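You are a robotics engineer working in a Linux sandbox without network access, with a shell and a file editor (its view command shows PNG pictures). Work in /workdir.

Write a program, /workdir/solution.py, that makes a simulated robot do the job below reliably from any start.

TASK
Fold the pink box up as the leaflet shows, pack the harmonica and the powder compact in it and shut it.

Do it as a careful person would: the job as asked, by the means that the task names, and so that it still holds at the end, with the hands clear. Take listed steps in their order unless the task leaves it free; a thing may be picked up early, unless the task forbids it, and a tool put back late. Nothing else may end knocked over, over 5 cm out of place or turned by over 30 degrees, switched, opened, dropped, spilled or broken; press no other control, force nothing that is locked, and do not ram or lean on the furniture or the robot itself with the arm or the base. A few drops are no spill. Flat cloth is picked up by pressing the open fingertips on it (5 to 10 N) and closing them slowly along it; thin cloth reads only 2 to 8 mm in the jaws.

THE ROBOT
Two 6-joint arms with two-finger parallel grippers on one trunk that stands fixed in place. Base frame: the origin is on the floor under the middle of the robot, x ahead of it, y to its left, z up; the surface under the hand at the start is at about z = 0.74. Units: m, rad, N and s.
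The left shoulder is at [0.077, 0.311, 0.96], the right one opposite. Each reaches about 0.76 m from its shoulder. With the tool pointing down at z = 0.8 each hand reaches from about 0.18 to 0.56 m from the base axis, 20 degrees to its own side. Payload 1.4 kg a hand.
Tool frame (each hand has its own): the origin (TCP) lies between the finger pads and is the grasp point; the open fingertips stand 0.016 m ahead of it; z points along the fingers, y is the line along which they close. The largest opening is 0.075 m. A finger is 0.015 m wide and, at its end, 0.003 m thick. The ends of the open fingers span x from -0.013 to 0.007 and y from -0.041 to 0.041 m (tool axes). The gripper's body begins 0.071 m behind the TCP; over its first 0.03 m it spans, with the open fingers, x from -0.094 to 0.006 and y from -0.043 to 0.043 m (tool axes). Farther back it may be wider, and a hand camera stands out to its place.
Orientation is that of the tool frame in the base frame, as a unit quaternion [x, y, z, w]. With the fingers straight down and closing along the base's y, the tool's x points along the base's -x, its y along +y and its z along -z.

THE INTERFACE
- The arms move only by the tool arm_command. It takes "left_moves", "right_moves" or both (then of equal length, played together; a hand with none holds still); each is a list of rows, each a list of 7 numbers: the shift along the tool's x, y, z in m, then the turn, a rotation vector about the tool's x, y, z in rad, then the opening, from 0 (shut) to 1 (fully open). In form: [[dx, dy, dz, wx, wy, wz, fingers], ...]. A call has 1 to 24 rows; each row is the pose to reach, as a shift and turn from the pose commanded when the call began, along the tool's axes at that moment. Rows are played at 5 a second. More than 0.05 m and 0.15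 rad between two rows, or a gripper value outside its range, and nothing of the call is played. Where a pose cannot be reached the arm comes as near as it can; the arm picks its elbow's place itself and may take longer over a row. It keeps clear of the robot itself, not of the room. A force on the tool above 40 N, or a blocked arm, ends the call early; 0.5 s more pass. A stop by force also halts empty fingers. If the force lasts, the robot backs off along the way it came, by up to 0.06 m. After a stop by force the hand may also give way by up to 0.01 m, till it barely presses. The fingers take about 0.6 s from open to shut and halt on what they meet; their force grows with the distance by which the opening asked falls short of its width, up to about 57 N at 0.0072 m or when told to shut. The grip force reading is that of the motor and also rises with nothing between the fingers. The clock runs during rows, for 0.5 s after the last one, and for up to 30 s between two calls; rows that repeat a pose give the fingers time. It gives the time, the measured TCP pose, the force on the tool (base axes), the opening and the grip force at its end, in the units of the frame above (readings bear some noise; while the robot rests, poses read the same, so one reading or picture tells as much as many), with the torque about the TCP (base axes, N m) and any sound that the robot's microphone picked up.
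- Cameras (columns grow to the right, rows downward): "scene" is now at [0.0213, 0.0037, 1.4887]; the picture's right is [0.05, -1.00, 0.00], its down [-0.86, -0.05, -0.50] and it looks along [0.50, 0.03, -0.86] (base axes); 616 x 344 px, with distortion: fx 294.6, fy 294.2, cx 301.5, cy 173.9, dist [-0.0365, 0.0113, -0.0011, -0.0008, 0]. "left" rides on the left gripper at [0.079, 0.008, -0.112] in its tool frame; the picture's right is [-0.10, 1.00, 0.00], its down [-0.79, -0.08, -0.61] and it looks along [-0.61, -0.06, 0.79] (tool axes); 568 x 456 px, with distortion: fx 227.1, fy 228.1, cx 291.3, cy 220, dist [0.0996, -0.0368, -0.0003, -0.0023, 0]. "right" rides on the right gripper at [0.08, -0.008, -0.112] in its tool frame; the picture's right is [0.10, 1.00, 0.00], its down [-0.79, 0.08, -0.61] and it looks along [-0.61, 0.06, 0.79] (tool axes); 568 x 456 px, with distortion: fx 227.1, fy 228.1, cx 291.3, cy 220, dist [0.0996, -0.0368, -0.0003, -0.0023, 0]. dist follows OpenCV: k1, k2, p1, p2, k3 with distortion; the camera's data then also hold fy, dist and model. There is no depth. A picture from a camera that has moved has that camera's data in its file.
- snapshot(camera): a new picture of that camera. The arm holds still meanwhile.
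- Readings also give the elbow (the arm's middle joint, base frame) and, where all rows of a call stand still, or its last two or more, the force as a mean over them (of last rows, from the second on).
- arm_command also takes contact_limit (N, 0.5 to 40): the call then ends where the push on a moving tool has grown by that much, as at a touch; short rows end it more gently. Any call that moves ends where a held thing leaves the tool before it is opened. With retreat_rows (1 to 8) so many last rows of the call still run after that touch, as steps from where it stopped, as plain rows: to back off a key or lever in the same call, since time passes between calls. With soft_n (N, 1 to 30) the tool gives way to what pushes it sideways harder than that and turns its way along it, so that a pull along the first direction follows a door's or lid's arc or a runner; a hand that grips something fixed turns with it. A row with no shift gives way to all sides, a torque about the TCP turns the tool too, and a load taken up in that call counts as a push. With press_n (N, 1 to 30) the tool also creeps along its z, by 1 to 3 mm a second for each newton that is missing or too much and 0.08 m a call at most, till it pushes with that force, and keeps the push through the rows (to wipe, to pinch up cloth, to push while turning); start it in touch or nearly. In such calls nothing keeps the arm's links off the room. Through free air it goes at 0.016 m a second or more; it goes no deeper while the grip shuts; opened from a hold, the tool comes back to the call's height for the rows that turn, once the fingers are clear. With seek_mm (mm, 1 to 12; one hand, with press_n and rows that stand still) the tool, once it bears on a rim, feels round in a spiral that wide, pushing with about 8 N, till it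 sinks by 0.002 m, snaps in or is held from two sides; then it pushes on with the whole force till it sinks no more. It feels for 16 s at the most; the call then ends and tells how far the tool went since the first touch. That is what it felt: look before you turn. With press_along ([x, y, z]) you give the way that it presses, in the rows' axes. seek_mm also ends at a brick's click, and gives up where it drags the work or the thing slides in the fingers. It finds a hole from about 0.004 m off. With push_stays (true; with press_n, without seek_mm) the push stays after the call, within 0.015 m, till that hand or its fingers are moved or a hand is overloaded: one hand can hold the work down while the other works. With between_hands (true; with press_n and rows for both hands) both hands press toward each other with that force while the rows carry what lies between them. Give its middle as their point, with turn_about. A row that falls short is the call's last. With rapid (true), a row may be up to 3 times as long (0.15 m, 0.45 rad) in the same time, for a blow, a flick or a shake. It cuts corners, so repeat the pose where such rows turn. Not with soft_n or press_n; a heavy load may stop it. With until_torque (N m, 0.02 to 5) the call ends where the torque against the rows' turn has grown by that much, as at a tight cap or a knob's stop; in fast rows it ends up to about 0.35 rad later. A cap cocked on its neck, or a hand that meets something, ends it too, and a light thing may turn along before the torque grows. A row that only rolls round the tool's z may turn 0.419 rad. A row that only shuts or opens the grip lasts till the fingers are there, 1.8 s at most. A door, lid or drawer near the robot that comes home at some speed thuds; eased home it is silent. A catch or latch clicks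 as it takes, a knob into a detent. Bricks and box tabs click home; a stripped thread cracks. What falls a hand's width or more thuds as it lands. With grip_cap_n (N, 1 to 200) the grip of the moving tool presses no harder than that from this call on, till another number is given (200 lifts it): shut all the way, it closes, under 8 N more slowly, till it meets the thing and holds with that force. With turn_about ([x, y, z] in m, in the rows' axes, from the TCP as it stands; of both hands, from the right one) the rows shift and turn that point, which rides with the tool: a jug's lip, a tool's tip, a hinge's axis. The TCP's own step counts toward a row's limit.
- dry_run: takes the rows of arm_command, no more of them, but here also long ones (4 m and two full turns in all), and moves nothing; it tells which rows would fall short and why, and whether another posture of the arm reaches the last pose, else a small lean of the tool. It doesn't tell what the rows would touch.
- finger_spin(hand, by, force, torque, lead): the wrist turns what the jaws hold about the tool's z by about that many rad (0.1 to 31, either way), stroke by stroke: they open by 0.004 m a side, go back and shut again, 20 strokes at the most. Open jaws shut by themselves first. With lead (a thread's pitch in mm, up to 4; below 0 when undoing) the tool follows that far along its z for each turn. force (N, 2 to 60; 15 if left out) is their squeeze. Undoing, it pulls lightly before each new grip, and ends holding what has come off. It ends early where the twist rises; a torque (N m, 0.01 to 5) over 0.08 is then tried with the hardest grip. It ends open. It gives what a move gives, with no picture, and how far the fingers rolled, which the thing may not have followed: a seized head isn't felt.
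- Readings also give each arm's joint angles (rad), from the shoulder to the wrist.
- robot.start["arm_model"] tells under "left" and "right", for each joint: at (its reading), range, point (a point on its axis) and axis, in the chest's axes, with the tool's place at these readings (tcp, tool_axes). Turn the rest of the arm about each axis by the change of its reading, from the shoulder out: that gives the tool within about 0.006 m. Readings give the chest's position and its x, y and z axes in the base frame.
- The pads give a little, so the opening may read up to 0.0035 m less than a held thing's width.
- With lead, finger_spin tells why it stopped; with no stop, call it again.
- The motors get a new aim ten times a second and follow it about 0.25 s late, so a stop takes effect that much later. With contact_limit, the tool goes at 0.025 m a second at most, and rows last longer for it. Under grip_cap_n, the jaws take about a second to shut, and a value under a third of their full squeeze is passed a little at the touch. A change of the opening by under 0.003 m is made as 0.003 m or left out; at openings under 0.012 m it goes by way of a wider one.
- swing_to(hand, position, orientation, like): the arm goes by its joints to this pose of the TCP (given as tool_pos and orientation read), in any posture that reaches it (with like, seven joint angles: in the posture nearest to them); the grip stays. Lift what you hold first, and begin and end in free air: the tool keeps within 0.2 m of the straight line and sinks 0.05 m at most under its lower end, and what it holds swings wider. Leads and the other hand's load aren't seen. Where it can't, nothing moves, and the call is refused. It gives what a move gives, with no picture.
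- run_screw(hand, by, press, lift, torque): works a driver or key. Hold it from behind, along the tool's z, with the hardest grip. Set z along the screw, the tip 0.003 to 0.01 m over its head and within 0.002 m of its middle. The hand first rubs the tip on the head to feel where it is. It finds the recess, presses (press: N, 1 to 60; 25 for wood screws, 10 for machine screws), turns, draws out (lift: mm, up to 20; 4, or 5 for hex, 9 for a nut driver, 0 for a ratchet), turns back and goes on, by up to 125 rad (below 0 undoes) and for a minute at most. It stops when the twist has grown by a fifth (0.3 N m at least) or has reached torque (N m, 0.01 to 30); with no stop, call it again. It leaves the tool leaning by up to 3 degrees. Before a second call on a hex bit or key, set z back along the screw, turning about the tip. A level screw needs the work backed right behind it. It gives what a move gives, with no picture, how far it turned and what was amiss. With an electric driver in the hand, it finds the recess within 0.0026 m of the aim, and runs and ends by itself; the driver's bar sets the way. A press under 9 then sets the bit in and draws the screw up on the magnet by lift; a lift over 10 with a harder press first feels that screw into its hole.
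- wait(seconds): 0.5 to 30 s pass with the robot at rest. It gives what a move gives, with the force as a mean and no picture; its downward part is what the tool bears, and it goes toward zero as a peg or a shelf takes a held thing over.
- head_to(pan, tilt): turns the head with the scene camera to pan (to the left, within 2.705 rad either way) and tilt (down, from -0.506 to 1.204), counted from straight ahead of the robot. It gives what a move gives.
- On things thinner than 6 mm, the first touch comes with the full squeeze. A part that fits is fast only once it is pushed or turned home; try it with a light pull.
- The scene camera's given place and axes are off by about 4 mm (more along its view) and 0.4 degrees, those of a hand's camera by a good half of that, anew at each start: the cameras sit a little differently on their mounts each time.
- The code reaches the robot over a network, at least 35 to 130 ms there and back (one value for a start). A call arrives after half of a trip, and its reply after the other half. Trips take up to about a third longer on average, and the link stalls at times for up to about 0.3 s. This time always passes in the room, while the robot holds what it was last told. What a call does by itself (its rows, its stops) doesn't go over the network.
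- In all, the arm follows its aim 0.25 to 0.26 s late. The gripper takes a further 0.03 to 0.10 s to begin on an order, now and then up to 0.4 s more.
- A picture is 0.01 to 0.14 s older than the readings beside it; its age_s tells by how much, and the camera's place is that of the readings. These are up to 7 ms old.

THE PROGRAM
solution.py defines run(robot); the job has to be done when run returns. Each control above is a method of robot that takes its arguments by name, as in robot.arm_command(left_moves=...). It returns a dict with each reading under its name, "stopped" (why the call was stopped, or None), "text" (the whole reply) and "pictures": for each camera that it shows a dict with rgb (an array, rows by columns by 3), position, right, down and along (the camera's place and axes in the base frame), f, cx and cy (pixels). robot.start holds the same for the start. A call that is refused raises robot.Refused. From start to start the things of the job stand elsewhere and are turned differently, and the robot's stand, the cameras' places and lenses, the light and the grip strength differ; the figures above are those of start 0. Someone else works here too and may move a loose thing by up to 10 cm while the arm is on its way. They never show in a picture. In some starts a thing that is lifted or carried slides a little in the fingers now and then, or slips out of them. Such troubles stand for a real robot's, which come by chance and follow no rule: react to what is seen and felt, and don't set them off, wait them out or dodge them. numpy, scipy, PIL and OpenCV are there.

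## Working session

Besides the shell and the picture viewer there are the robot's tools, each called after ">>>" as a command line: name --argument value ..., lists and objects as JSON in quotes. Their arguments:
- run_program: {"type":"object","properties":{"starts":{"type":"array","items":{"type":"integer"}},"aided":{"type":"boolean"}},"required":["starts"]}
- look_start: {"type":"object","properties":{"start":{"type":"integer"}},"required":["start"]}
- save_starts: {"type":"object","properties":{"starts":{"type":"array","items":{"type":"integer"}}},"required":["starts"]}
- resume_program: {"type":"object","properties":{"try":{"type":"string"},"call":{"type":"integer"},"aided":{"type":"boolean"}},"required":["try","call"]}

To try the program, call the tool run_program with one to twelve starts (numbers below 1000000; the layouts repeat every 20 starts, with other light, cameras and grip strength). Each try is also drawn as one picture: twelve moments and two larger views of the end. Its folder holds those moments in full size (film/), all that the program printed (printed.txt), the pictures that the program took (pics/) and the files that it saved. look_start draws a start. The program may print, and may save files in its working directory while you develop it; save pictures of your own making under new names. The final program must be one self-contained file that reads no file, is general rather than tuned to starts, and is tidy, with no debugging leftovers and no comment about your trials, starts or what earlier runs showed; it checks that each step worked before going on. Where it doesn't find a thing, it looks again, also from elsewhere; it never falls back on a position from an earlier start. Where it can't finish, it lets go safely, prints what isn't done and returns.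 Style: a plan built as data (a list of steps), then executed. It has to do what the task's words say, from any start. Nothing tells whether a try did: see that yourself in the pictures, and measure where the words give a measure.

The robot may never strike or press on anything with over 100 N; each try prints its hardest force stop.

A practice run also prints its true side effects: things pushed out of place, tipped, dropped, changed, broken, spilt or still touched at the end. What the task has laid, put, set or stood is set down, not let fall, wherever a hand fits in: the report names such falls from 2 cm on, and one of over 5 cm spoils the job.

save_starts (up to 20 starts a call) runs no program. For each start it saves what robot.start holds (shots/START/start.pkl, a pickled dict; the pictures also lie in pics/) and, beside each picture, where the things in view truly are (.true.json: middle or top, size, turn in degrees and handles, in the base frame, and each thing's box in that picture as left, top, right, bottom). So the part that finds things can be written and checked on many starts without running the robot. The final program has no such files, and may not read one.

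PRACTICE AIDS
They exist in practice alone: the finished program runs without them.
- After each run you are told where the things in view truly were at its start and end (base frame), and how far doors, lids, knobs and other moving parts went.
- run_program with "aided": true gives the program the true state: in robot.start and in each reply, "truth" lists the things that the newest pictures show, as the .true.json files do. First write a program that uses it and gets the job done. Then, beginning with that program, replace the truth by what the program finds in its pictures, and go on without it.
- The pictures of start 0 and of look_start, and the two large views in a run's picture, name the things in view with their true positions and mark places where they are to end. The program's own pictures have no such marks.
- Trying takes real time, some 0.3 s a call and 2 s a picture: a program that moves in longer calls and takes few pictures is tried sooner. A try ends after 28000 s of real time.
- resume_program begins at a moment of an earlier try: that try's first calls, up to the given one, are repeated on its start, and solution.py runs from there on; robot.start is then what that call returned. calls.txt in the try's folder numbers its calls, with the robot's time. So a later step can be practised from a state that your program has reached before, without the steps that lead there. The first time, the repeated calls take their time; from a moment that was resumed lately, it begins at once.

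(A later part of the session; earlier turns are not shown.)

```bash
cd /workdir; cat src/c_view.py src/d_arm.py
```

```text
# ---------------------------------------------------------------- pictures

def level_grid(centre, half, cell, height=0.0):
    """Points of a level rectangle, so high above the table; rows run along x, columns along y."""
    x, y = np.meshgrid(*[np.arange(c - h, c + h, cell) for c, h in zip(centre, half)], indexing="ij")
    return np.dstack([x, y, np.full(x.shape, TABLE + height)])


MAP_CELL = 0.004
MAP_POINTS = level_grid((0.4, 0), (0.4, 0.6), MAP_CELL)


def dark_tip(bright, near, half=14, zoom=8):
    """The pixel of the top of a dark wedge that rises from below to about the pixel `near`, or None."""
    size = 2 * half + 1
    patch = cv2.resize(cv2.getRectSubPix(bright, (size, size), tuple(map(float, near))), None,
                       fx=zoom, fy=zoom, interpolation=cv2.INTER_CUBIC)
    dark, light = np.percentile(patch, 3), np.median(patch[:half * zoom])
    _, labels, stats, _ = cv2.connectedComponentsWithStats((patch < (dark + light) / 2).astype(np.uint8))
    if light < 1.4 * dark or len(stats) < 2:
        return None
    rows, columns = np.nonzero(labels == 1 + stats[1:, cv2.CC_STAT_AREA].argmax())
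    top = columns[rows < rows.min() + 1.5 * zoom]
    if rows.min() == 0 or np.ptp(top) > 8 * zoom:
        return None
    return near + (np.array([top.mean() + 0.5, rows.min()]) / zoom - size / 2)


class View:
    """A picture without its lens distortion, and the colour maps that the fits use."""

    def __init__(self, picture):
        self.K = np.array([[picture["f"], 0, picture["cx"]], [0, picture["fy"], picture["cy"]], [0, 0, 1]])
        rgb = np.ascontiguousarray(picture["rgb"])
        self.height, self.width = rgb.shape[:2]
        maps = cv2.initUndistortRectifyMap(self.K, np.array(picture["dist"], float), None, self.K,
                                           (self.width, self.height), cv2.CV_32FC1)
        self.rgb = cv2.remap(rgb.astype(np.float32), *maps, cv2.INTER_CUBIC)
        self.inside = cv2.erode(cv2.remap(np.ones(rgb.shape[:2], np.uint8), *maps, cv2.INTER_NEAREST),
                                np.ones((5, 5)), borderValue=0)
        r, g, b = gaussian_filter(self.rgb, (0.7, 0.7, 0)).transpose(2, 0, 1)
        self.pink = r + b - 2 * g
        self.yellow = (g - b) / (g + 25)
        self.teal = (g - r) / (g + r + 25)
        self.bright = (r + g + b) / 3
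        self.redness = self.pink / (3 * self.bright + 30)
        self.place = (np.array([picture["right"], picture["down"], picture["along"]]).T,
                      np.array(picture["position"]))

    def pixels(self, points):
        """Pixels of points given in camera axes."""
        return points[..., :2] / np.maximum(points[..., 2:], 1e-6) * self.K.diagonal()[:2] + self.K[:2, 2]

    def sample(self, image, pixels):
        return map_coordinates(image, [pixels[..., 1], pixels[..., 0]], order=1, mode="constant")

    def from_above(self, image, place, points=MAP_POINTS):
        """An image as a map of these points; place is the camera's."""
        pixels = self.pixels((points - place[1]) @ place[0]).astype(np.float32)
        return cv2.remap(image.astype(np.float32), pixels, None, cv2.INTER_LINEAR)

    @cached_property
    def card_or_wood(self):
        """1 where the picture shows pink card, -1 where it shows the table, else 0."""
        card = (self.redness > 0.035 + 0.25 * self.yellow.clip(0)) & (self.yellow < 0.16) & (self.teal < -0.02)
        wood = (self.redness < 0.04) & (self.yellow > 0.16) & (self.yellow < 0.42) & (self.teal < -0.035)
        return (card.astype(np.float32) - wood) * self.inside

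    def beyond_wood(self, image):
        """A colour map, counted from the value that it has on the table."""
        wood = self.card_or_wood < 0
        return image - np.median(image[wood] if wood.any() else image)

    def steel(self):
        """How much each pixel looks like bare metal, from 0 to 1."""
        pale = np.clip(-self.beyond_wood(self.yellow) / 0.06 - 0.3, 0, 1)
        return pale * (self.redness < 0.035) * np.where(self.bright > 55, 1, 0.6) * (self.teal < 0.03) * self.inside

    def enamel(self):
        """How much each pixel looks like green enamel, from 0 to 1."""
        return np.clip(self.beyond_wood(self.teal) / 0.05 - 0.8, 0, 1) * (self.bright > 30) * self.inside

    def paint(self, canvas, corners, value, scale):
        """Fills the outline of a convex body whose corners are given in camera axes (mm)."""
        ahead, behind = corners[corners[:, 2] >= 15], corners[corners[:, 2] < 15]
        if not len(ahead):
            return
        cuts = [a + (b - a) * (15 - a[2]) / (b[2] - a[2]) for a in ahead for b in behind]
        pixels = (self.pixels(np.vstack([ahead, *cuts])) + 0.5) * scale - 0.5
        cv2.fillConvexPoly(canvas, cv2.convexHull(np.round(pixels * 4).astype(np.int32)), value, cv2.LINE_8, 2)

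    def draw_box(self, poses, angles, scale=3):
        """Share of each pixel that shows card; poses take each panel into camera axes."""
        canvas = np.zeros((self.height * scale, self.width * scale), np.uint8)
        flat = {"base": True}
        for name in CREASES:
            flat[name] = flat[PANELS[name][0]] and abs(angles[name]) < 4
        shown = [all(flat[name] for name in needs) for _, needs in GAPS]
        for lying in (True, False):
            for name, (R, t) in poses.items():
                for piece in PANELS[name][3] if flat[name] == lying else ():
                    corners = np.array([(u, v, w) for u, v in piece for w in (0, CARD)])
                    self.paint(canvas, corners @ R.T + t, 255, scale)
            R, t = poses["base"]
            for (gap, _), show in zip(GAPS, shown) if lying else ():
                if show:
                    self.paint(canvas, np.array([(u, v, CARD) for u, v in gap]) @ R.T + t, 0, scale)
        cover = cv2.resize(canvas, (self.width, self.height), interpolation=cv2.INTER_AREA) / np.float32(255)
        return cover, np.array(shown + [True])

    def match_edges(self, poses, angles, reach):
        """Seeks the box's outline within `reach` pixels of where the poses put it.

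        Returns the numbers of the edge samples found, their pixels and normals, and how many are in plain view."""
        cover, shown = self.draw_box(poses, angles)
        cover = gaussian_filter(cover, 0.9)
        R, t = (np.array([pose[i] for pose in poses.values()])[EDGE_PANEL] for i in (0, 1))
        points = np.einsum("nij,nj->ni", R, EDGE_POINT) + t
        at = self.pixels(points)
        along = self.pixels(points + np.einsum("nij,nj->ni", R, EDGE_TANGENT)) - at
        stretch = np.linalg.norm(along, axis=1) + 1e-9
        normal = along[:, ::-1] * (1, -1) / stretch[:, None]
        step = self.sample(cover, at - normal) - self.sample(cover, at + normal)
        normal *= np.where(step < 0, -1, 1)[:, None]
        keep = (points[:, 2] > 30) & shown[EDGE_GAP] & (self.sample(self.inside, at) > 0)
        keep &= np.where(EDGE_GAP >= 0, abs(step) > 0.08, abs(step) > 0.6) & (stretch > 0.15)
        index = np.flatnonzero(keep)
        at, normal, gap = at[index], normal[index], EDGE_GAP[index] >= 0

        def profile(image, half):
            return self.sample(image, at[:, None] + normal[:, None] * np.arange(-half, half + 0.1, 0.5)[:, None])

        unhidden = (abs(profile(self.card_or_wood, 4)[:, [0, -1]]) > 0.5).all(1)
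        pattern = profile(cover, 4)
        card = pattern[:, None] > 0.9
        pattern = pattern - pattern.mean(1, keepdims=True)
        size = (pattern ** 2).sum(1, keepdims=True) + 1e-6
        pink, yellow, bright, inside = (np.lib.stride_tricks.sliding_window_view(profile(image, reach + 4), 17, 1)
                                        for image in (self.pink, self.yellow, self.bright, self.inside))
        gain = np.einsum("nsk,nk->ns", pink, pattern) / size
        likeness = gain * np.sqrt(size / (17 * pink.var(2) + 1e-3))
        on_wood = (yellow[..., -3] - yellow[..., 2] > 0.09) & (bright[..., -3] > 0.4 * bright[..., 2])
        in_card = ((pink > 20) | ~card).all(2)
        good = (likeness > 0.75) & (gain > 25) & (inside.min(2) > 0) & np.where(gap[:, None], in_card, on_wood)
        best = np.where(good, gain, 0).argmax(1)
        rows = np.arange(len(best))
        found = good[rows, best] & (best > 0) & (best < gain.shape[1] - 1)
        best = best.clip(1, gain.shape[1] - 2)
        a, b, c = (gain[rows, best + k] for k in (-1, 0, 1))
        found &= (b >= a) & (b >= c)
        shift = (best + 0.5 * (a - c) / np.minimum(a - 2 * b + c, -1e-6)) / 2 - reach
        return index[found], (at + normal * shift[:, None])[found], normal[found], unhidden.sum()

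    def fit(self, model, mean, cov, reaches):
        """Iterated Kalman update of a state; model(state) gives the panel poses in camera axes and the angles.

        Returns the new mean and covariance, the edge samples that agree with it, and how many are in plain view."""
        state, prior, sigma = mean.copy(), np.linalg.inv(cov), np.sqrt(cov.diagonal())
        info, agree, sought = prior, np.zeros(0, int), 0
        for reach in reaches:
            index, pixels, normal, sought = self.match_edges(*model(state), reach)
            if len(index) < 8:
                break

            def misses(x):
                poses = model(x)[0].values()
                R, t = (np.array([pose[i] for pose in poses])[EDGE_PANEL[index]] for i in (0, 1))
                return ((self.pixels(np.einsum("nij,nj->ni", R, EDGE_POINT[index]) + t) - pixels) * normal).sum(1)

            miss = misses(state)
            slope = np.array([misses(state + 1e-3 * e) - miss for e in np.diag(sigma)]).T / (1e-3 * sigma)
            change = np.zeros(len(state))
            for spread in reach * np.array([0.6, 0.4, 0.25, 0.2, 0.2]):
                weight = 1 / (1 + ((miss + slope @ change) / spread) ** 2) ** 2 / (1 + spread) ** 2
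                info = prior + slope.T @ (slope * weight[:, None])
                change = -np.linalg.solve(info, slope.T @ (weight * miss) + prior @ (state - mean))
            state = state + change
            agree = index[abs(miss + slope @ change) < 1.0]
        return state, np.linalg.inv(info), agree, sought


# ---------------------------------------------------------------- the arms

JOINTS = [0, 1, 3, 4, 5, 6]
STIFFNESS = np.array([80.0, 80.0, 80.0, 10.0, 10.0, 10.0])
FRICTION_LAG = np.array([0.003, 0.012, 0.006, 0.0045, 0.0065, 0.005])
NO_FLAW = np.zeros(11)


class Arm:
    """Kinematics of one arm. A flaw holds its joints' offsets, and the shift and tilt of its foot."""

    def __init__(self, start, hand):
        model = start["arm_model"][hand]
        chest, axes = np.array(start["chest position"]), np.array(start["chest axes"]).T
        self.zero = np.array(model["at"])[JOINTS]
        self.low, self.high = np.array(model["range"])[JOINTS].T
        self.points = np.array(model["point"])[JOINTS] @ axes.T + chest
        self.axes = [unit(axes @ model["axis"][j]) for j in JOINTS]
        self.tool = (Rotation.from_matrix(axes @ np.array(model["tool_axes"]).T).as_matrix(),
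                     axes @ model["tcp"] + chest)

    def chain(self, q):
        """Tool axes, tool place and Jacobian at the joint angles q."""
        R, t, points, axes = np.eye(3), np.zeros(3), [], []
        for point, axis, angle in zip(self.points, self.axes, q - self.zero):
            points.append(R @ point + t)
            axes.append(R @ axis)
            R = R @ turn(axis, angle)
            t = points[-1] - R @ point
        place, axes = R @ self.tool[1] + t, np.array(axes)
        return R @ self.tool[0], place, np.vstack([np.cross(axes, place - points).T, axes.T])

    def pose(self, q, flaw=NO_FLAW):
        R, place, _ = self.chain(q + flaw[:6])
        tilt = from_rotvec([*flaw[9:11], 0])
        return tilt @ R, self.points[0] + tilt @ (place - self.points[0]) + flaw[6:9]

    def solve(self, R, place, seed, flaw=NO_FLAW):
        """Joint readings that put the tool there, or as near as they can, and the miss in m."""
        tilt = from_rotvec([*flaw[9:11], 0])
        R, place = tilt.T @ R, self.points[0] + tilt.T @ (place - flaw[6:9] - self.points[0])
        q, weight = np.array(seed, float), np.array([1, 1, 1, 0.1, 0.1, 0.1])
        for _ in range(40):
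            now, at, jacobian = self.chain(q + flaw[:6])
            miss = weight * np.r_[place - at, to_rotvec(R @ now.T)]
            jacobian = weight[:, None] * jacobian
            pull = jacobian.T @ miss
            jacobian[:, ((q <= self.low + 0.03) & (pull < 0)) | ((q >= self.high - 0.03) & (pull > 0))] = 0
            step = np.linalg.solve(jacobian.T @ jacobian + 1e-4 * np.eye(6), jacobian.T @ miss)
            if abs(step).max() < 1e-4:
                break
            q = np.clip(q + step * min(1, 0.4 / abs(step).max()), self.low + 0.03, self.high - 0.03)
        return q, np.linalg.norm(miss)

    def solve_afresh(self, R, place, flaw=NO_FLAW):
        ahead = place - self.points[0]
        heading = -np.arctan2(ahead[1], ahead[0])
        return min((self.solve(R, place, [heading, 0.6, 1.7, 0.8, 1.57, roll], flaw) for roll in (-1.2, 1.2)),
                   key=lambda found: found[1])
```

```bash
cd /workdir; cat src/e_belief.py src/f_hands.py
```

```text
# ---------------------------------------------------------------- what the robot believes

def state_layout():
    """Name -> slice of the estimated state, and each part's first uncertainty (m, rad; folds in degrees)."""
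    flaw = np.r_[np.radians([1.5, 2.5, 2.5, 2.5, 2, 2]), [0.007] * 3, np.radians([0.5, 0.5])]
    parts = {"box": [0.02, 0.02, 0.1], "folds": [0.01] * len(CREASES), "slack": np.radians([0.15] * 6),
             "left": flaw, "right": flaw,
             "left camera": [0.002, 0.002, 0.005] + [0.005] * 3,
             "right camera": [0.002, 0.002, 0.005] + [0.005] * 3,
             "scene camera": [0.004, 0.004, 0.008] + [0.007] * 3}
    ends = np.cumsum([len(part) for part in parts.values()])
    return ({name: slice(end - len(part), end) for (name, part), end in zip(parts.items(), ends)},
            np.concatenate(list(parts.values())))


PART, FIRST_SIGMA = state_layout()
FOLD = {name: PART["folds"].start + i for i, name in enumerate(CREASES)}


class Belief:
    """A Gaussian estimate of the box's place and folds, and of the errors of the arms and cameras."""

    def __init__(self, start):
        self.arms = {hand: Arm(start, hand) for hand in HANDS}
        self.mean, self.cov = np.zeros(len(FIRST_SIGMA)), np.diag(FIRST_SIGMA ** 2)
        self.mounts = {}
        for hand in HANDS:
            R = Rotation.from_quat(start[hand + "_orientation"]).as_matrix()
            axes, place = View(start["pictures"][hand]).place
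            self.mounts[hand] = (R.T @ axes, R.T @ (place - start[hand + "_tool_pos"]))

    def flaw(self, hand):
        return self.mean[PART[hand]]

    def box(self, state=None):
        x, y, yaw = (self.mean if state is None else state)[PART["box"]]
        return turn(UP, yaw), np.array([x, y, TABLE])

    def angles(self, state=None):
        return dict(zip(CREASES, (self.mean if state is None else state)[PART["folds"]]))

    def reset(self, index, value, sigma):
        """Forgets what was known about a part of the state."""
        self.mean[index] = value
        self.cov[index, :] = 0
        self.cov[:, index] = 0
        self.loosen(index, sigma)

    def loosen(self, index, sigma):
        index = np.arange(len(self.mean))[index]
        self.cov[index, index] += np.square(sigma)

    def mounted(self, camera, place, state):
        """A camera's axes and place, corrected for how it sits on its mount."""
        error = state[PART[camera + " camera"]]
        return place[0] @ from_rotvec(error[3:]), place[1] + place[0] @ error[:3]

    def camera(self, camera, view, q, state):
        """Where the camera truly was, in the base frame, when it took the view."""
        if camera == "scene":
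            return self.mounted(camera, view.place, state)
        R, place = self.arms[camera].pose(q + state[PART["slack"]], state[PART[camera]])
        axes, offset = self.mounted(camera, self.mounts[camera], state)
        return R @ axes, place + R @ offset

    def model(self, camera, view, q):
        def in_camera(state):
            axes, place = self.camera(camera, view, q, state)
            B, centre = self.box(state)
            R, t = axes.T @ B, axes.T @ (centre - place) * 1000
            angles = self.angles(state)
            return {name: (R @ r, R @ s + t) for name, (r, s) in panel_poses(angles).items()}, angles
        return in_camera

    def see(self, camera, view, q, widest):
        """Takes in a view of the box, whose outline is sought within so many pixels. False if it does not fit."""
        self.reset(PART["slack"], 0, FIRST_SIGMA[PART["slack"]])
        reaches = [reach for reach in (32, 24, 16, 10, 6, 4, 3, 3) if reach <= widest]
        mean, cov, agree, sought = view.fit(self.model(camera, view, q), self.mean, self.cov, reaches)
        if len(agree) < max(25, 0.38 * sought):
            return False
        self.mean, self.cov = mean, cov
        return True

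    def evidence(self, camera, view, q, folds):
        """From -1 to 1: how well a view bears out the believed folds, as against these."""
        other = self.mean.copy()
        other[[FOLD[name] for name in folds]] = list(folds.values())
        believed, rival = (view.draw_box(*self.model(camera, view, q)(state), scale=1)[0] for state in (self.mean, other))
        votes = (believed - rival) * view.card_or_wood
        return votes.sum() / max(abs(votes).sum(), 30)

    def see_fingertips(self, hand, views):
        """Corrects a hand camera's mount by where the open fingertips show in its pictures."""
        bright = np.median([view.bright for view in views], 0).astype(np.float32)
        for side in (-1, 1):
            def pixel(state):
                axes, offset = self.mounted(hand, self.mounts[hand], state)
                return views[0].pixels((np.array([6, side * 38.6, 16]) - offset * 1000) @ axes)

            found = dark_tip(bright, pixel(self.mean))
            if found is not None:
                steps = 1e-3 * FIRST_SIGMA
                slope = np.array([pixel(self.mean + e) - pixel(self.mean) for e in np.diag(steps)]).T / steps
                gain = self.cov @ slope.T @ np.linalg.inv(slope @ self.cov @ slope.T + 0.4 ** 2 * np.eye(2))
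                self.mean = self.mean + gain @ (found - pixel(self.mean))
                self.cov = self.cov - gain @ slope @ self.cov

    def search_box(self, view):
        """Seeks the box all over the table in a scene picture, by its silhouette. True if it is there."""
        place = self.camera("scene", view, None, self.mean)
        signs = view.from_above(view.card_or_wood, place)
        state, best = self.mean.copy(), (0, None)
        model = self.model("scene", view, None)
        for turns in (np.arange(-np.pi, np.pi, 0.12), np.arange(-0.1, 0.11, 0.025)):
            state[PART["box"]] = centre = (0.38, 0, 0) if best[1] is None else best[1]
            best = (0, None)
            for yaw in centre[2] + turns:
                state[PART["box"].stop - 1] = yaw
                shape = (view.from_above(view.draw_box(*model(state), scale=1)[0], place) > 0.5).astype(np.uint8)
                pattern = 2.0 * shape - cv2.dilate(shape, np.ones((9, 9)))
                scores = cv2.matchTemplate(np.pad(signs, 70), pattern.astype(np.float32), cv2.TM_CCORR)
                shift = (np.array(np.unravel_index(scores.argmax(), scores.shape)) - 70) * MAP_CELL
                score = scores.max() / max(abs(pattern).sum(), 1)
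                if score > best[0]:
                    best = (score, (*(centre[:2] + shift), yaw))
            if best[0] < 0.35:
                return False
        self.reset(PART["box"], best[1], FIRST_SIGMA[PART["box"]])
        return True

# ---------------------------------------------------------------- moving the hands

WIDE = 75.0
TIP = 16.0
# A hand that is commanded farther ahead of its place than this (m) is taken for blocked.
LONGEST_LEAD = 0.1
# How far a hand may fall short of a pose, in mm; a degree counts as 1.7 mm.
WORST_MISS = 30
STAND_FRONT, STAND_TOP = 0.17, 0.88


class Trouble(Exception):
    """A step did not work."""


@dataclass(frozen=True)
class Pose:
    """Where a hand is to be, in box axes and mm: its `point` (tool axes) is at `at` and pushes with `push` (N)."""
    at: tuple
    axes: np.ndarray
    gap: float = WIDE
    point: tuple = (0, 0, TIP)
    push: tuple = (0, 0, 0)

    def but(self, **changes):
        return replace(self, **changes)

    def shifted(self, shift):
        return self.but(at=np.add(self.at, shift), push=(0, 0, 0))

    def toward(self, other, share):
        def mix(a, b):
            return np.multiply(a, 1 - share) + np.multiply(b, share)
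        return Pose(mix(self.at, other.at), self.axes @ from_rotvec(share * to_rotvec(self.axes.T @ other.axes)),
                    mix(self.gap, other.gap), mix(self.point, other.point), mix(self.push, other.push))


def read_pose(reading, hand):
    return Rotation.from_quat(reading[hand + "_orientation"]).as_matrix(), np.array(reading[hand + "_tool_pos"])


def relative_row(origin, command):
    (R, place), (axes, at, gap) = origin, command
    return [*map(float, R.T @ (at - place)), *map(float, to_rotvec(R.T @ axes)), gap / WIDE]


class Hands:
    """Drives the arms, making up for their flaws, their softness and their joints' friction.

    The robot counts rows from the pose last commanded, which is kept as a hand's `aim`."""

    def __init__(self, robot, belief):
        self.robot, self.belief, self.arms = robot, belief, belief.arms
        self.reading, self.clicks = robot.start, 0
        self.aim = {hand: read_pose(self.reading, hand) for hand in HANDS}
        self.goal, self.load, self.way, self.trim = {}, {}, {}, {}
        self.opening = {hand: min(WIDE, self.gap(hand)) for hand in HANDS}
        self.parking = {hand: arm.solve_afresh(np.diag([-1.0, 1, -1]), np.array([0.3, SIDE[hand] * 0.36, 0.99]))[0]
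                        for hand, arm in self.arms.items()}
        for hand in HANDS:
            self.give_up_goal(hand)

    def call(self, control, **arguments):
        """Calls one of the robot's controls and counts the clicks that were heard meanwhile."""
        reply = getattr(self.robot, control)(**arguments)
        self.clicks += "".join(re.findall("heard:.*", reply["text"])).count("click")
        return reply

    def give_up_goal(self, hand):
        self.goal[hand] = self.joints(hand)
        self.load[hand], self.way[hand], self.trim[hand] = np.zeros((3, 6))

    def joints(self, hand):
        return np.array(self.reading[hand + "_joint angles"])[JOINTS]

    def gap(self, hand):
        return self.reading[hand + "_finger_gap"] * 1000

    def pose(self, hand, point=(0, 0, TIP), q=None):
        """The pose that a hand has, or has at the joint readings q."""
        R, place = self.arms[hand].pose(self.joints(hand) if q is None else q, self.belief.flaw(hand))
        B, centre = self.belief.box()
        return Pose(B.T @ ((place - centre) * 1000 + R @ point), B.T @ R, self.opening[hand], point)

    def solve(self, hand, pose, seed=None):
        """Joint readings for a pose, the joint torques of its push, and the miss in mm."""
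        B, centre = self.belief.box()
        R, arm, flaw = B @ pose.axes, self.arms[hand], self.belief.flaw(hand)
        lever = R @ pose.point / 1000
        place = centre + B @ pose.at / 1000 - lever
        q, miss = arm.solve_afresh(R, place, flaw) if seed is None else arm.solve(R, place, seed, flaw)
        force = B @ pose.push
        return q, arm.chain(q)[2].T @ np.r_[force, np.cross(lever, force)], miss * 1000

    def command(self, hand):
        """The pose to command so that a hand reaches its goal and pushes with its load; it keeps off the stand."""
        arm, goal = self.arms[hand], self.goal[hand]
        lead = self.load[hand] / STIFFNESS + FRICTION_LAG * self.way[hand] + self.trim[hand]
        lead = lead * LONGEST_LEAD / max(np.linalg.norm(arm.pose(goal + lead)[1] - arm.pose(goal)[1]), LONGEST_LEAD)
        axes, place = arm.pose(np.clip(goal + lead, arm.low + 0.01, arm.high - 0.01))
        half = self.opening[hand] / 2 + 25
        corners = place + np.array([(0, half, -51), (0, -half, -51), (98, 0, -122)]) @ axes.T / 1000
        place[0] += STAND_FRONT - corners[corners[:, 2] < STAND_TOP, 0].min(initial=STAND_FRONT)
        return axes, place, self.opening[hand]

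    def play(self, paths, **options):
        """Runs, for one hand or both, a path of (joint readings, joint torques, opening in mm)."""
        queue = [{} for _ in max(paths.values(), key=len)]
        for hand, path in paths.items():
            for commands, (q, load, gap) in zip(queue, path + path[-1:] * len(queue)):
                self.way[hand] = np.clip(self.way[hand] + (q - self.goal[hand]) / 0.002, -1, 1)
                self.goal[hand], self.load[hand], self.opening[hand] = q, load, float(np.clip(gap, 0, WIDE))
                commands[hand] = self.command(hand)
        self.send(queue, **options)

    def next_rows(self, queue):
        """Takes as much from a queue of commands as one call holds, cut into rows that are short enough."""
        last, rows = self.aim, []
        while queue and len(rows) < 24:
            ways = {hand: (to_rotvec(last[hand][0].T @ axes), at - last[hand][1], gap)
                    for hand, (axes, at, gap) in queue[0].items()}
            count = 1 + int(max(max(np.linalg.norm(twist) / 0.143, np.linalg.norm(shift) / 0.047)
                                for twist, shift, _ in ways.values()))
            last = {hand: (last[hand][0] @ from_rotvec(twist / count), last[hand][1] + shift / count, gap)
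                    for hand, (twist, shift, gap) in ways.items()}
            rows.append(last)
            if count == 1:
                queue.pop(0)
        return rows

    def send(self, queue, **options):
        """Commands a queue of {hand: (axes, place, opening)}. A stop makes both arms aim at where they are."""
        while queue:
            rows, before = self.next_rows(queue), self.reading
            moving = list(rows[0])
            self.reading = self.call("arm_command", **options, **{
                hand + "_moves": [relative_row(self.aim[hand], row[hand]) for row in rows] for hand in moving})
            self.aim.update({hand: rows[-1][hand][:2] for hand in moving})
            stopped = self.reading["stopped"]
            if not stopped and "out of reach" not in self.reading["text"]:
                continue
            halted = HANDS if stopped else moving
            self.aim.update({hand: read_pose(before, hand) for hand in halted})
            for hand in moving:
                self.aim_afresh(hand)
            if not stopped or "left the tool" not in stopped:
                for hand in halted:
                    self.give_up_goal(hand)
                raise Trouble(f"the {moving[0]} arm was stopped: {stopped or 'a pose is out of reach'}")
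            for hand in HANDS:
                if hand not in moving and self.load[hand].any():
                    self.send([{hand: self.command(hand)}])
            row = re.search(r"row (\d+)", stopped)
            queue = rows[min(int(row[1]) if row else 0, len(rows) - 1):] + queue

    def aim_afresh(self, hand):
        """Commands outright the pose that a hand has, as a stop leaves its aim unknown."""
        self.aim[hand] = read_pose(self.reading, hand)
        with suppress(self.robot.Refused):
            self.reading = self.call("swing_to", hand=hand, position=self.reading[hand + "_tool_pos"],
                                     orientation=self.reading[hand + "_orientation"],
                                     like=self.reading[hand + "_joint angles"])

    def reach(self, hand, pose, seed=None):
        q, load, miss = self.solve(hand, pose, seed)
        if miss > WORST_MISS:
            raise Trouble(f"a pose is out of the {hand} arm's reach")
        return q, load

    def path(self, hand, poses, mm, degrees):
        """Straight from pose to pose, by at most so many mm and degrees a row."""
        q, load, path = self.goal[hand], self.load[hand], []
        last = self.pose(hand, poses[0].point, q).but(push=poses[0].push)
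        for pose in poses:
            count = 1 + int(max(np.linalg.norm(np.subtract(pose.at, last.at)) / mm, abs(pose.gap - last.gap) / 20,
                                np.degrees(np.linalg.norm(to_rotvec(last.axes.T @ pose.axes))) / degrees,
                                abs(self.solve(hand, pose.but(at=last.at, axes=last.axes), q)[1] - load).max() / 2))
            before, first = load, not path
            for share in np.arange(1, count + 1) / count:
                between = last.toward(pose, share)
                q, load = self.reach(hand, between, q)
                load = before + (load - before) * share if first else load
                path.append((q, load, between.gap))
            last = pose
        return path

    def move(self, hand, *poses, mm=25, degrees=7, rest=0, **options):
        """Goes through the poses and rests for so many rows."""
        path = self.path(hand, poses, mm, degrees)
        self.play({hand: path + path[-1:] * rest}, **options)

    def move_both(self, poses, mm):
        self.play({hand: self.path(hand, [pose], mm[hand], 7) for hand, pose in poses.items()})

    def swing(self, hand, q, gap):
        """Goes by the joints, through free air."""
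        count = 2 + int(abs(q - self.goal[hand]).max() / 0.11)
        self.trim[hand] = self.trim[hand] / 2
        self.play({hand: [(step, np.zeros(6), gap) for step in np.linspace(self.goal[hand], q, count + 1)[1:]]})

    def travel(self, hand, pose):
        self.swing(hand, self.reach(hand, pose)[0], pose.gap)

    def learn_trim(self, hand):
        """After a slow move through free air, lets the next moves make up for what this one missed."""
        self.trim[hand] = self.trim[hand] + 0.5 * np.clip(self.goal[hand] - self.joints(hand), -0.01, 0.01)

    def park(self, hand):
        if abs(self.parking[hand] - self.goal[hand]).max() > 0.05:
            self.swing(hand, self.parking[hand], self.opening[hand])
```

```bash
cd /workdir; cat src/g_job.py; sed -n 1,200p src/h_fold.py
```

```text
# ---------------------------------------------------------------- looking

U, V = np.eye(3)[:2]
# Poses from which a left hand looks at the flat blank: its shift from the blank's middle (m),
# its lean away from the arm's foot and to its left, and its roll (degrees).
SURVEY = [((0.0, 0.09, 0.14), 0, 0, 0), ((0.07, 0.02, 0.07), 35, 0, 55), ((-0.03, 0.03, 0.07), 0, -30, 50),
          ((0.0, 0.0, 0.05), 0, 0, -10), ((0.03, 0.10, 0.07), 10, 25, -40), ((0.0, 0.06, 0.06), -5, -15, -70)]


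def leaning(direction, degrees):
    """Points down, leant by so many degrees toward a level direction."""
    return np.sin(np.radians(degrees)) * unit(direction) - np.cos(np.radians(degrees)) * UP


class Job:
    """The robot, what it believes, and its ways to look."""

    def __init__(self, robot):
        self.robot = robot
        self.belief = Belief(robot.start)
        self.hands = Hands(robot, self.belief)
        self.hold = self.work_place = self.sight = self.taken = None

    def snap(self, camera):
        """Takes a picture. The last sight is kept as (camera, view, the arm's joint readings)."""
        view = View(self.hands.call("snapshot", camera=camera)["pictures"][camera])
        self.sight = (camera, view, None if camera == "scene" else self.hands.joints(camera))
        return view

    def viewpoint(self):
        return self.belief.camera(*self.sight, self.belief.mean)

    def look(self, camera, widest=10):
        """Updates the belief from a new picture. False if the picture does not fit it."""
        self.snap(camera)
        return self.belief.see(*self.sight, widest)

    def check(self, camera):
        """Looks at a box that may have slid a little; from the head, if a hand's camera makes nothing of it."""
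        self.belief.loosen(PART["box"], (0.008, 0.008, 0.05))
        if not (self.look(camera, 16) or self.look("scene", 10)):
            raise Trouble("the box is not where it was")

    def expect(self, name, angle, sigma=3):
        self.belief.reset(FOLD[name], angle, sigma)

    def shows(self, name, rival):
        """Whether the last picture bears out the believed fold of a crease, as against a rival angle."""
        return self.belief.evidence(*self.sight, {name: rival}) > -0.2

    def angle(self, name):
        return self.belief.mean[FOLD[name]]

    def on_table(self, at, axes, **more):
        """A hand's pose from a place (m) and axes in the base frame."""
        B, centre = self.belief.box()
        return Pose(B.T @ (at - centre) * 1000, B.T @ axes, **more)


def way_to(job, goal):
    """The shift (box axes, mm) and the turn (rad) that take the box to (x, y, yaw)."""
    B, centre = job.belief.box()
    return B.T @ (np.r_[goal[:2], TABLE] - centre) * 1000, (goal[2] - job.belief.mean[2] + np.pi) % (2 * np.pi) - np.pi


def is_at(job, goal, mm=7, radians=0.06):
    shift, twist = way_to(job, goal)
    return np.linalg.norm(shift) < mm and abs(twist) < radians


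def head_views(job):
    """Pictures of the table from the head, turned anew for each, with the arms out of the way."""
    for hand in HANDS:
        job.hands.park(hand)
    for pan, tilt in ((0, 1.1), (0.35, 1.0), (-0.35, 1.0)):
        if not np.allclose(job.hands.reading["head pan, tilt"], (pan, tilt), atol=0.02):
            job.hands.reading = job.hands.call("head_to", pan=pan, tilt=tilt)
        yield job.snap("scene")


def find_box(job):
    if not any(job.belief.search_box(view) and job.belief.see(*job.sight, 6) for view in head_views(job)):
        raise Trouble("the box is not to be seen")


def calibrate(job, hand):
    """Learns an arm's flaws and its camera's mount by looking at the flat blank from several sides."""
    side, views, good = SIDE[hand], [], 0
    before = job.belief.mean.copy(), job.belief.cov.copy()
    for shift, out, across, roll in SURVEY:
        at = np.r_[np.clip(job.belief.box()[1][:2], (0.33, -0.03), (0.37, 0.03)), TABLE] + np.multiply(shift, (1, side, 1))
        ahead = unit((at - job.belief.arms[hand].points[0]) * (1, 1, 0))
        left = np.cross(UP, ahead)
        z = np.tan(np.radians(out)) * ahead + side * np.tan(np.radians(across)) * left - UP
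        axes = frame(z, left) @ turn(UP, side * np.radians(roll))
        job.hands.travel(hand, job.on_table(at, axes))
        good += job.look(hand, 32 if good < 2 else 16)
        views.append(job.sight[1])
    job.belief.see_fingertips(hand, views)
    job.hands.park(hand)
    learnt = job.belief.mean.copy(), job.belief.cov.copy()
    job.belief.loosen(PART["box"], FIRST_SIGMA[PART["box"]])
    still = job.look("scene", 10) and is_at(job, learnt[0][PART["box"]], 4, 0.02)
    job.belief.mean, job.belief.cov = learnt if still and good >= 4 else before
    if not still or good < 4:
        raise Trouble(f"the {hand} camera does not see the blank lie still")

# ---------------------------------------------------------------- folding

FINGER = 3.0
BITE = 13.0


def crease_keeps(bend):
    """The angle to which a crease springs back from its sharpest bend."""
    return max(0.0, 0.57 * (bend - 12.5))


def touch_down(job, hand, pose, above=12):
    """Lowers a hand gently onto its place and then builds up the pose's push."""
    job.hands.move(hand, pose.shifted(above * UP), mm=14)
    job.hands.learn_trim(hand)
    job.hands.move(hand, pose.shifted(-UP), pose, mm=4)


def carried(pose, shift, twist):
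    """A pose that goes along as the box is shifted and turned."""
    return pose.but(at=turn(UP, twist) @ pose.at + shift, axes=turn(UP, twist) @ pose.axes)


ON_INNER_WALL = Pose((-10, -170, CARD), frame(leaning(V, 24), V), 0)
ON_FRONT_WALL = ON_INNER_WALL.but(at=(-10, -124, CARD))
ON_LID = Pose((35, 255, CARD), frame(-UP, V), 0)


DRAG_GRIPS = {"left": ON_LID.but(at=(25, 165, CARD)), "right": ON_FRONT_WALL.but(at=(-40, -120, CARD))}


def drag_once(job):
    """Slides the blank with each hand's fingertips pressed on one of its ends, the harder the farther that end goes."""
    hands = job.hands
    for hand, grip in DRAG_GRIPS.items():
        hands.travel(hand, grip.shifted(80 * UP))
    job.check("scene")
    shift, twist = way_to(job, job.work_place)
    ways = {hand: carried(grip, shift, twist).at - grip.at for hand, grip in DRAG_GRIPS.items()}
    lengths = {hand: np.linalg.norm(way) + 1 for hand, way in ways.items()}
    longest, pushes = max(lengths.values()), {}
    for hand, grip in DRAG_GRIPS.items():
        press = 2 + 11 * lengths[hand] / longest
        touch_down(job, hand, grip.but(push=-press * UP))
        pushes[hand] = press * (0.5 * ways[hand] / lengths[hand] - UP)
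    count = 1 + int(longest / 24)
    for share in np.minimum(np.arange(1, count + 5) / count, 1):
        goals = {hand: carried(grip, share * shift, share * twist).but(push=pushes[hand]) for hand, grip in DRAG_GRIPS.items()}
        hands.move_both(goals, {hand: length / count / 4.5 for hand, length in lengths.items()})
        lags = {hand: (goal.at - hands.pose(hand).at) * (1, 1, 0) for hand, goal in goals.items()}
        if share == 1 and max(map(np.linalg.norm, lags.values())) < 5:
            break
        pushes = {hand: pushes[hand] + 0.1 * lags[hand] for hand in HANDS}
    for lift in (0, 60):
        hands.move_both({hand: hands.pose(hand).shifted(lift * UP) for hand in HANDS}, dict.fromkeys(HANDS, 20))
    job.belief.reset(PART["box"], job.work_place, (0.01, 0.01, 0.06))
    if not job.look("scene", 10):
        find_box(job)


def drag(job):
    for _ in range(4):
        if not is_at(job, job.work_place, 10, 0.07):
            drag_once(job)
    if not is_at(job, job.work_place, 18, 0.12):
        raise Trouble("the box does not slide to where it can be worked on")


class Crease:
    """The crease of a panel whose parent lies flat, as a hand that closes its jaws along `jaws` works it."""

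    def __init__(self, name, along, jaws):
        (u, v), (du, dv) = PANELS[name][1:3]
        self.name, self.out, self.jaws = name, np.array([du, dv, 0.0]), np.array(jaws, float)
        self.hinge = np.array([u, along, CARD / 2] if du else [along, v, CARD / 2])
        self.width = max(np.dot(corner - self.hinge[:2], (du, dv)) for corner in PANELS[name][3][0])
        self.outer = np.sign(np.dot(self.jaws, self.out))

    def axes(self, tilt):
        return frame(leaning(self.out, tilt), self.jaws)

    def on_outside(self, angle, radius):
        """A point on the panel's outer face when it stands at this angle."""
        return self.hinge + radius * leaning(self.out, 90 + angle) + CARD / 2 * leaning(self.out, angle)

    def hover(self, angle=0):
        """Open jaws over the panel, from where the hand's camera sees it."""
        return self.astride(-3, WIDE, 12).shifted((45 + 0.6 * angle) * UP)

    def astride(self, tilt, gap, inset, press=0.0):
        """The inner fingertip presses on the card, so far inside the crease."""
        return Pose(self.hinge - inset * self.out + CARD / 2 * UP, self.axes(tilt), gap,
                    (0, -self.outer * (gap / 2 + FINGER), TIP), -press * UP)

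    def by_edge(self, angle, press=0.0, gap=None):
        """The panel's edge lies a little way up the outer pad; the inner fingertip lies on its face."""
        slant = np.radians(min(angle, 90))
        if gap is None:
            gap = min(WIDE, BITE / np.tan(slant) + CARD / np.sin(slant))
        return Pose(self.on_outside(angle, self.width), self.axes(max(angle - 90, 0)), gap,
                    (0, self.outer * gap / 2, TIP - BITE), -press * UP)

    def on_face(self, angle, tilt, gap, press):
        """The outer fingertip presses on the outer face of a panel that is bent over."""
        return Pose(self.on_outside(angle, self.width - BITE), self.axes(tilt), gap,
                    (0, self.outer * gap / 2, TIP), press * leaning(-self.out, 0.5 * (180 - angle)))


def pry_up(job, hand, crease, tilt=23, press=27):
    """Pins the card with one fingertip, grips the lying panel's edge with the other pad and tilts the hand.

    Each stroke starts from what the crease kept of the last. True once two have held."""
    hands, gap, level, strokes = job.hands, 67.5, -3, 0
    inset = gap + FINGER - crease.width
    tilted = crease.astride(tilt, gap - 6, inset - 3, press)
    for _ in range(5):
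        touch_down(job, hand, crease.astride(level, WIDE, inset, press))
        hands.move(hand, crease.astride(level, gap, inset, press).but(gap=gap - 9), rest=3, grip_cap_n=18)
        if hands.reading[hand + "_grip_force"] < 3 and not strokes:
            hands.move(hand, crease.astride(level, WIDE, inset), crease.astride(level, WIDE, inset).shifted(12 * UP))
            level = max(level - 2.5, -8)
            continue
        hands.move(hand, tilted.but(gap=gap - 20), degrees=6)
        strokes += hands.reading[hand + "_grip_force"] > 3
        hands.move(hand, tilted.but(gap=WIDE, push=-12 * UP), rest=1)
        hands.move(hand, crease.astride(tilt, WIDE, inset), crease.astride(tilt / 2, WIDE, inset).shifted(12 * UP))
        if strokes == 2:
            break
    hands.move(hand, crease.hover(), grip_cap_n=200)
    job.expect(crease.name, 7 * strokes, 3)
    return strokes == 2


def pinch_up(job, hand, crease, top):
    """Shuts the jaws on a raised panel, which stands it up, and bends it on to `top`. True if they hold it."""
    angle = job.angle(crease.name)
    touch_down(job, hand, crease.by_edge(angle, gap=WIDE).shifted(8 * crease.out), above=25)
    poses = [crease.by_edge(a, 6) for a in (angle, 30, 40, 50, 65, 90, top) if a >= angle]
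    job.hands.move(hand, *[pose.but(gap=max(pose.gap - 5, 0)) for pose in poses], mm=6, degrees=5, rest=1)
    return job.hands.gap(hand) > 0.8


# How a bent panel is pressed down: its angle, the hand's tilt, the jaws' gap and the push.
PRESS_SIDE = ((136, 44, 0, 19.5), (141, 42, 14, 22), (149, 20, 26, 24.5), (157, 4, 28, 26))
PRESS_WING = ((130, 38, 0, 8), (139, 34, 14, 9), (156, 16, 26, 10), (176, 2, 28, 18))
PRESS_FLAP = ((134, 40, 0, 4), (134, 36, 14, 3))


def press_flat(job, hand, crease, pressing):
    """Bends a raised panel over, presses it down and lets it rise again slowly."""
    if not pinch_up(job, hand, crease, pressing[0][0] - 4):
        job.hands.move(hand, job.hands.pose(hand).but(gap=WIDE), crease.hover(90))
        job.expect(crease.name, 10, 10)
        return
    bend = pressing[-1][0]
    kept = crease_keeps(bend) + 5
    job.expect(crease.name, kept)
    for name in CREASES:
        if PANELS[name][0] == crease.name:
            job.expect(name, -17)
    for row in pressing:
        job.hands.move(hand, crease.on_face(*row), mm=6, degrees=4, rest=1)
    last = crease.on_face(kept - 16, 0, 28, 0)
    job.hands.move(hand, *[crease.on_face(a, 0, 28, 0) for a in np.linspace(bend - 12, kept - 16, 5)], mm=10)
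    job.hands.move(hand, last.shifted(35 * UP), crease.hover(kept))


def fold_lying(job, hand, crease, pressing):
    """Folds a panel that lies on the table: pries it up, then presses it flat so that it stays upright."""
    job.hands.travel(hand, crease.hover(100))
    job.hands.move(hand, crease.hover(job.angle(crease.name)))
    job.check(hand)
    raised = False
    for _ in range(7):
        if job.angle(crease.name) > 45 and job.shows(crease.name, 10):
            return
        if raised:
            press_flat(job, hand, crease, pressing)
        raised = not raised and pry_up(job, hand, crease)
        job.check(hand)
    raise Trouble(f"the {crease.name} panel does not stay up")


def lift_edge(job, hand, crease):
    """Pries the inner wall up a little, so that a finger gets under its edge. The rim takes half of the bend."""
    job.hands.travel(hand, crease.hover().shifted(70 * UP))
    job.hands.move(hand, crease.hover())
    job.check(hand)
    if not pry_up(job, hand, crease, 38, 24):
        raise Trouble("the inner wall does not come off the table")
    job.expect(crease.name, 20, 5)


def on_panel(angles, name, spot, pointing, face, gap=0.0, press=0.0):
    """Fingertips at a spot of a panel, pointing along it, with the tool's y out of its inner (1) or outer (-1) face."""
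    R, t = panel_poses(angles)[name]
    return Pose(R @ (*spot, CARD / 2) + t, R @ frame((*pointing, 0), face * UP), gap, push=-press * UP)
```

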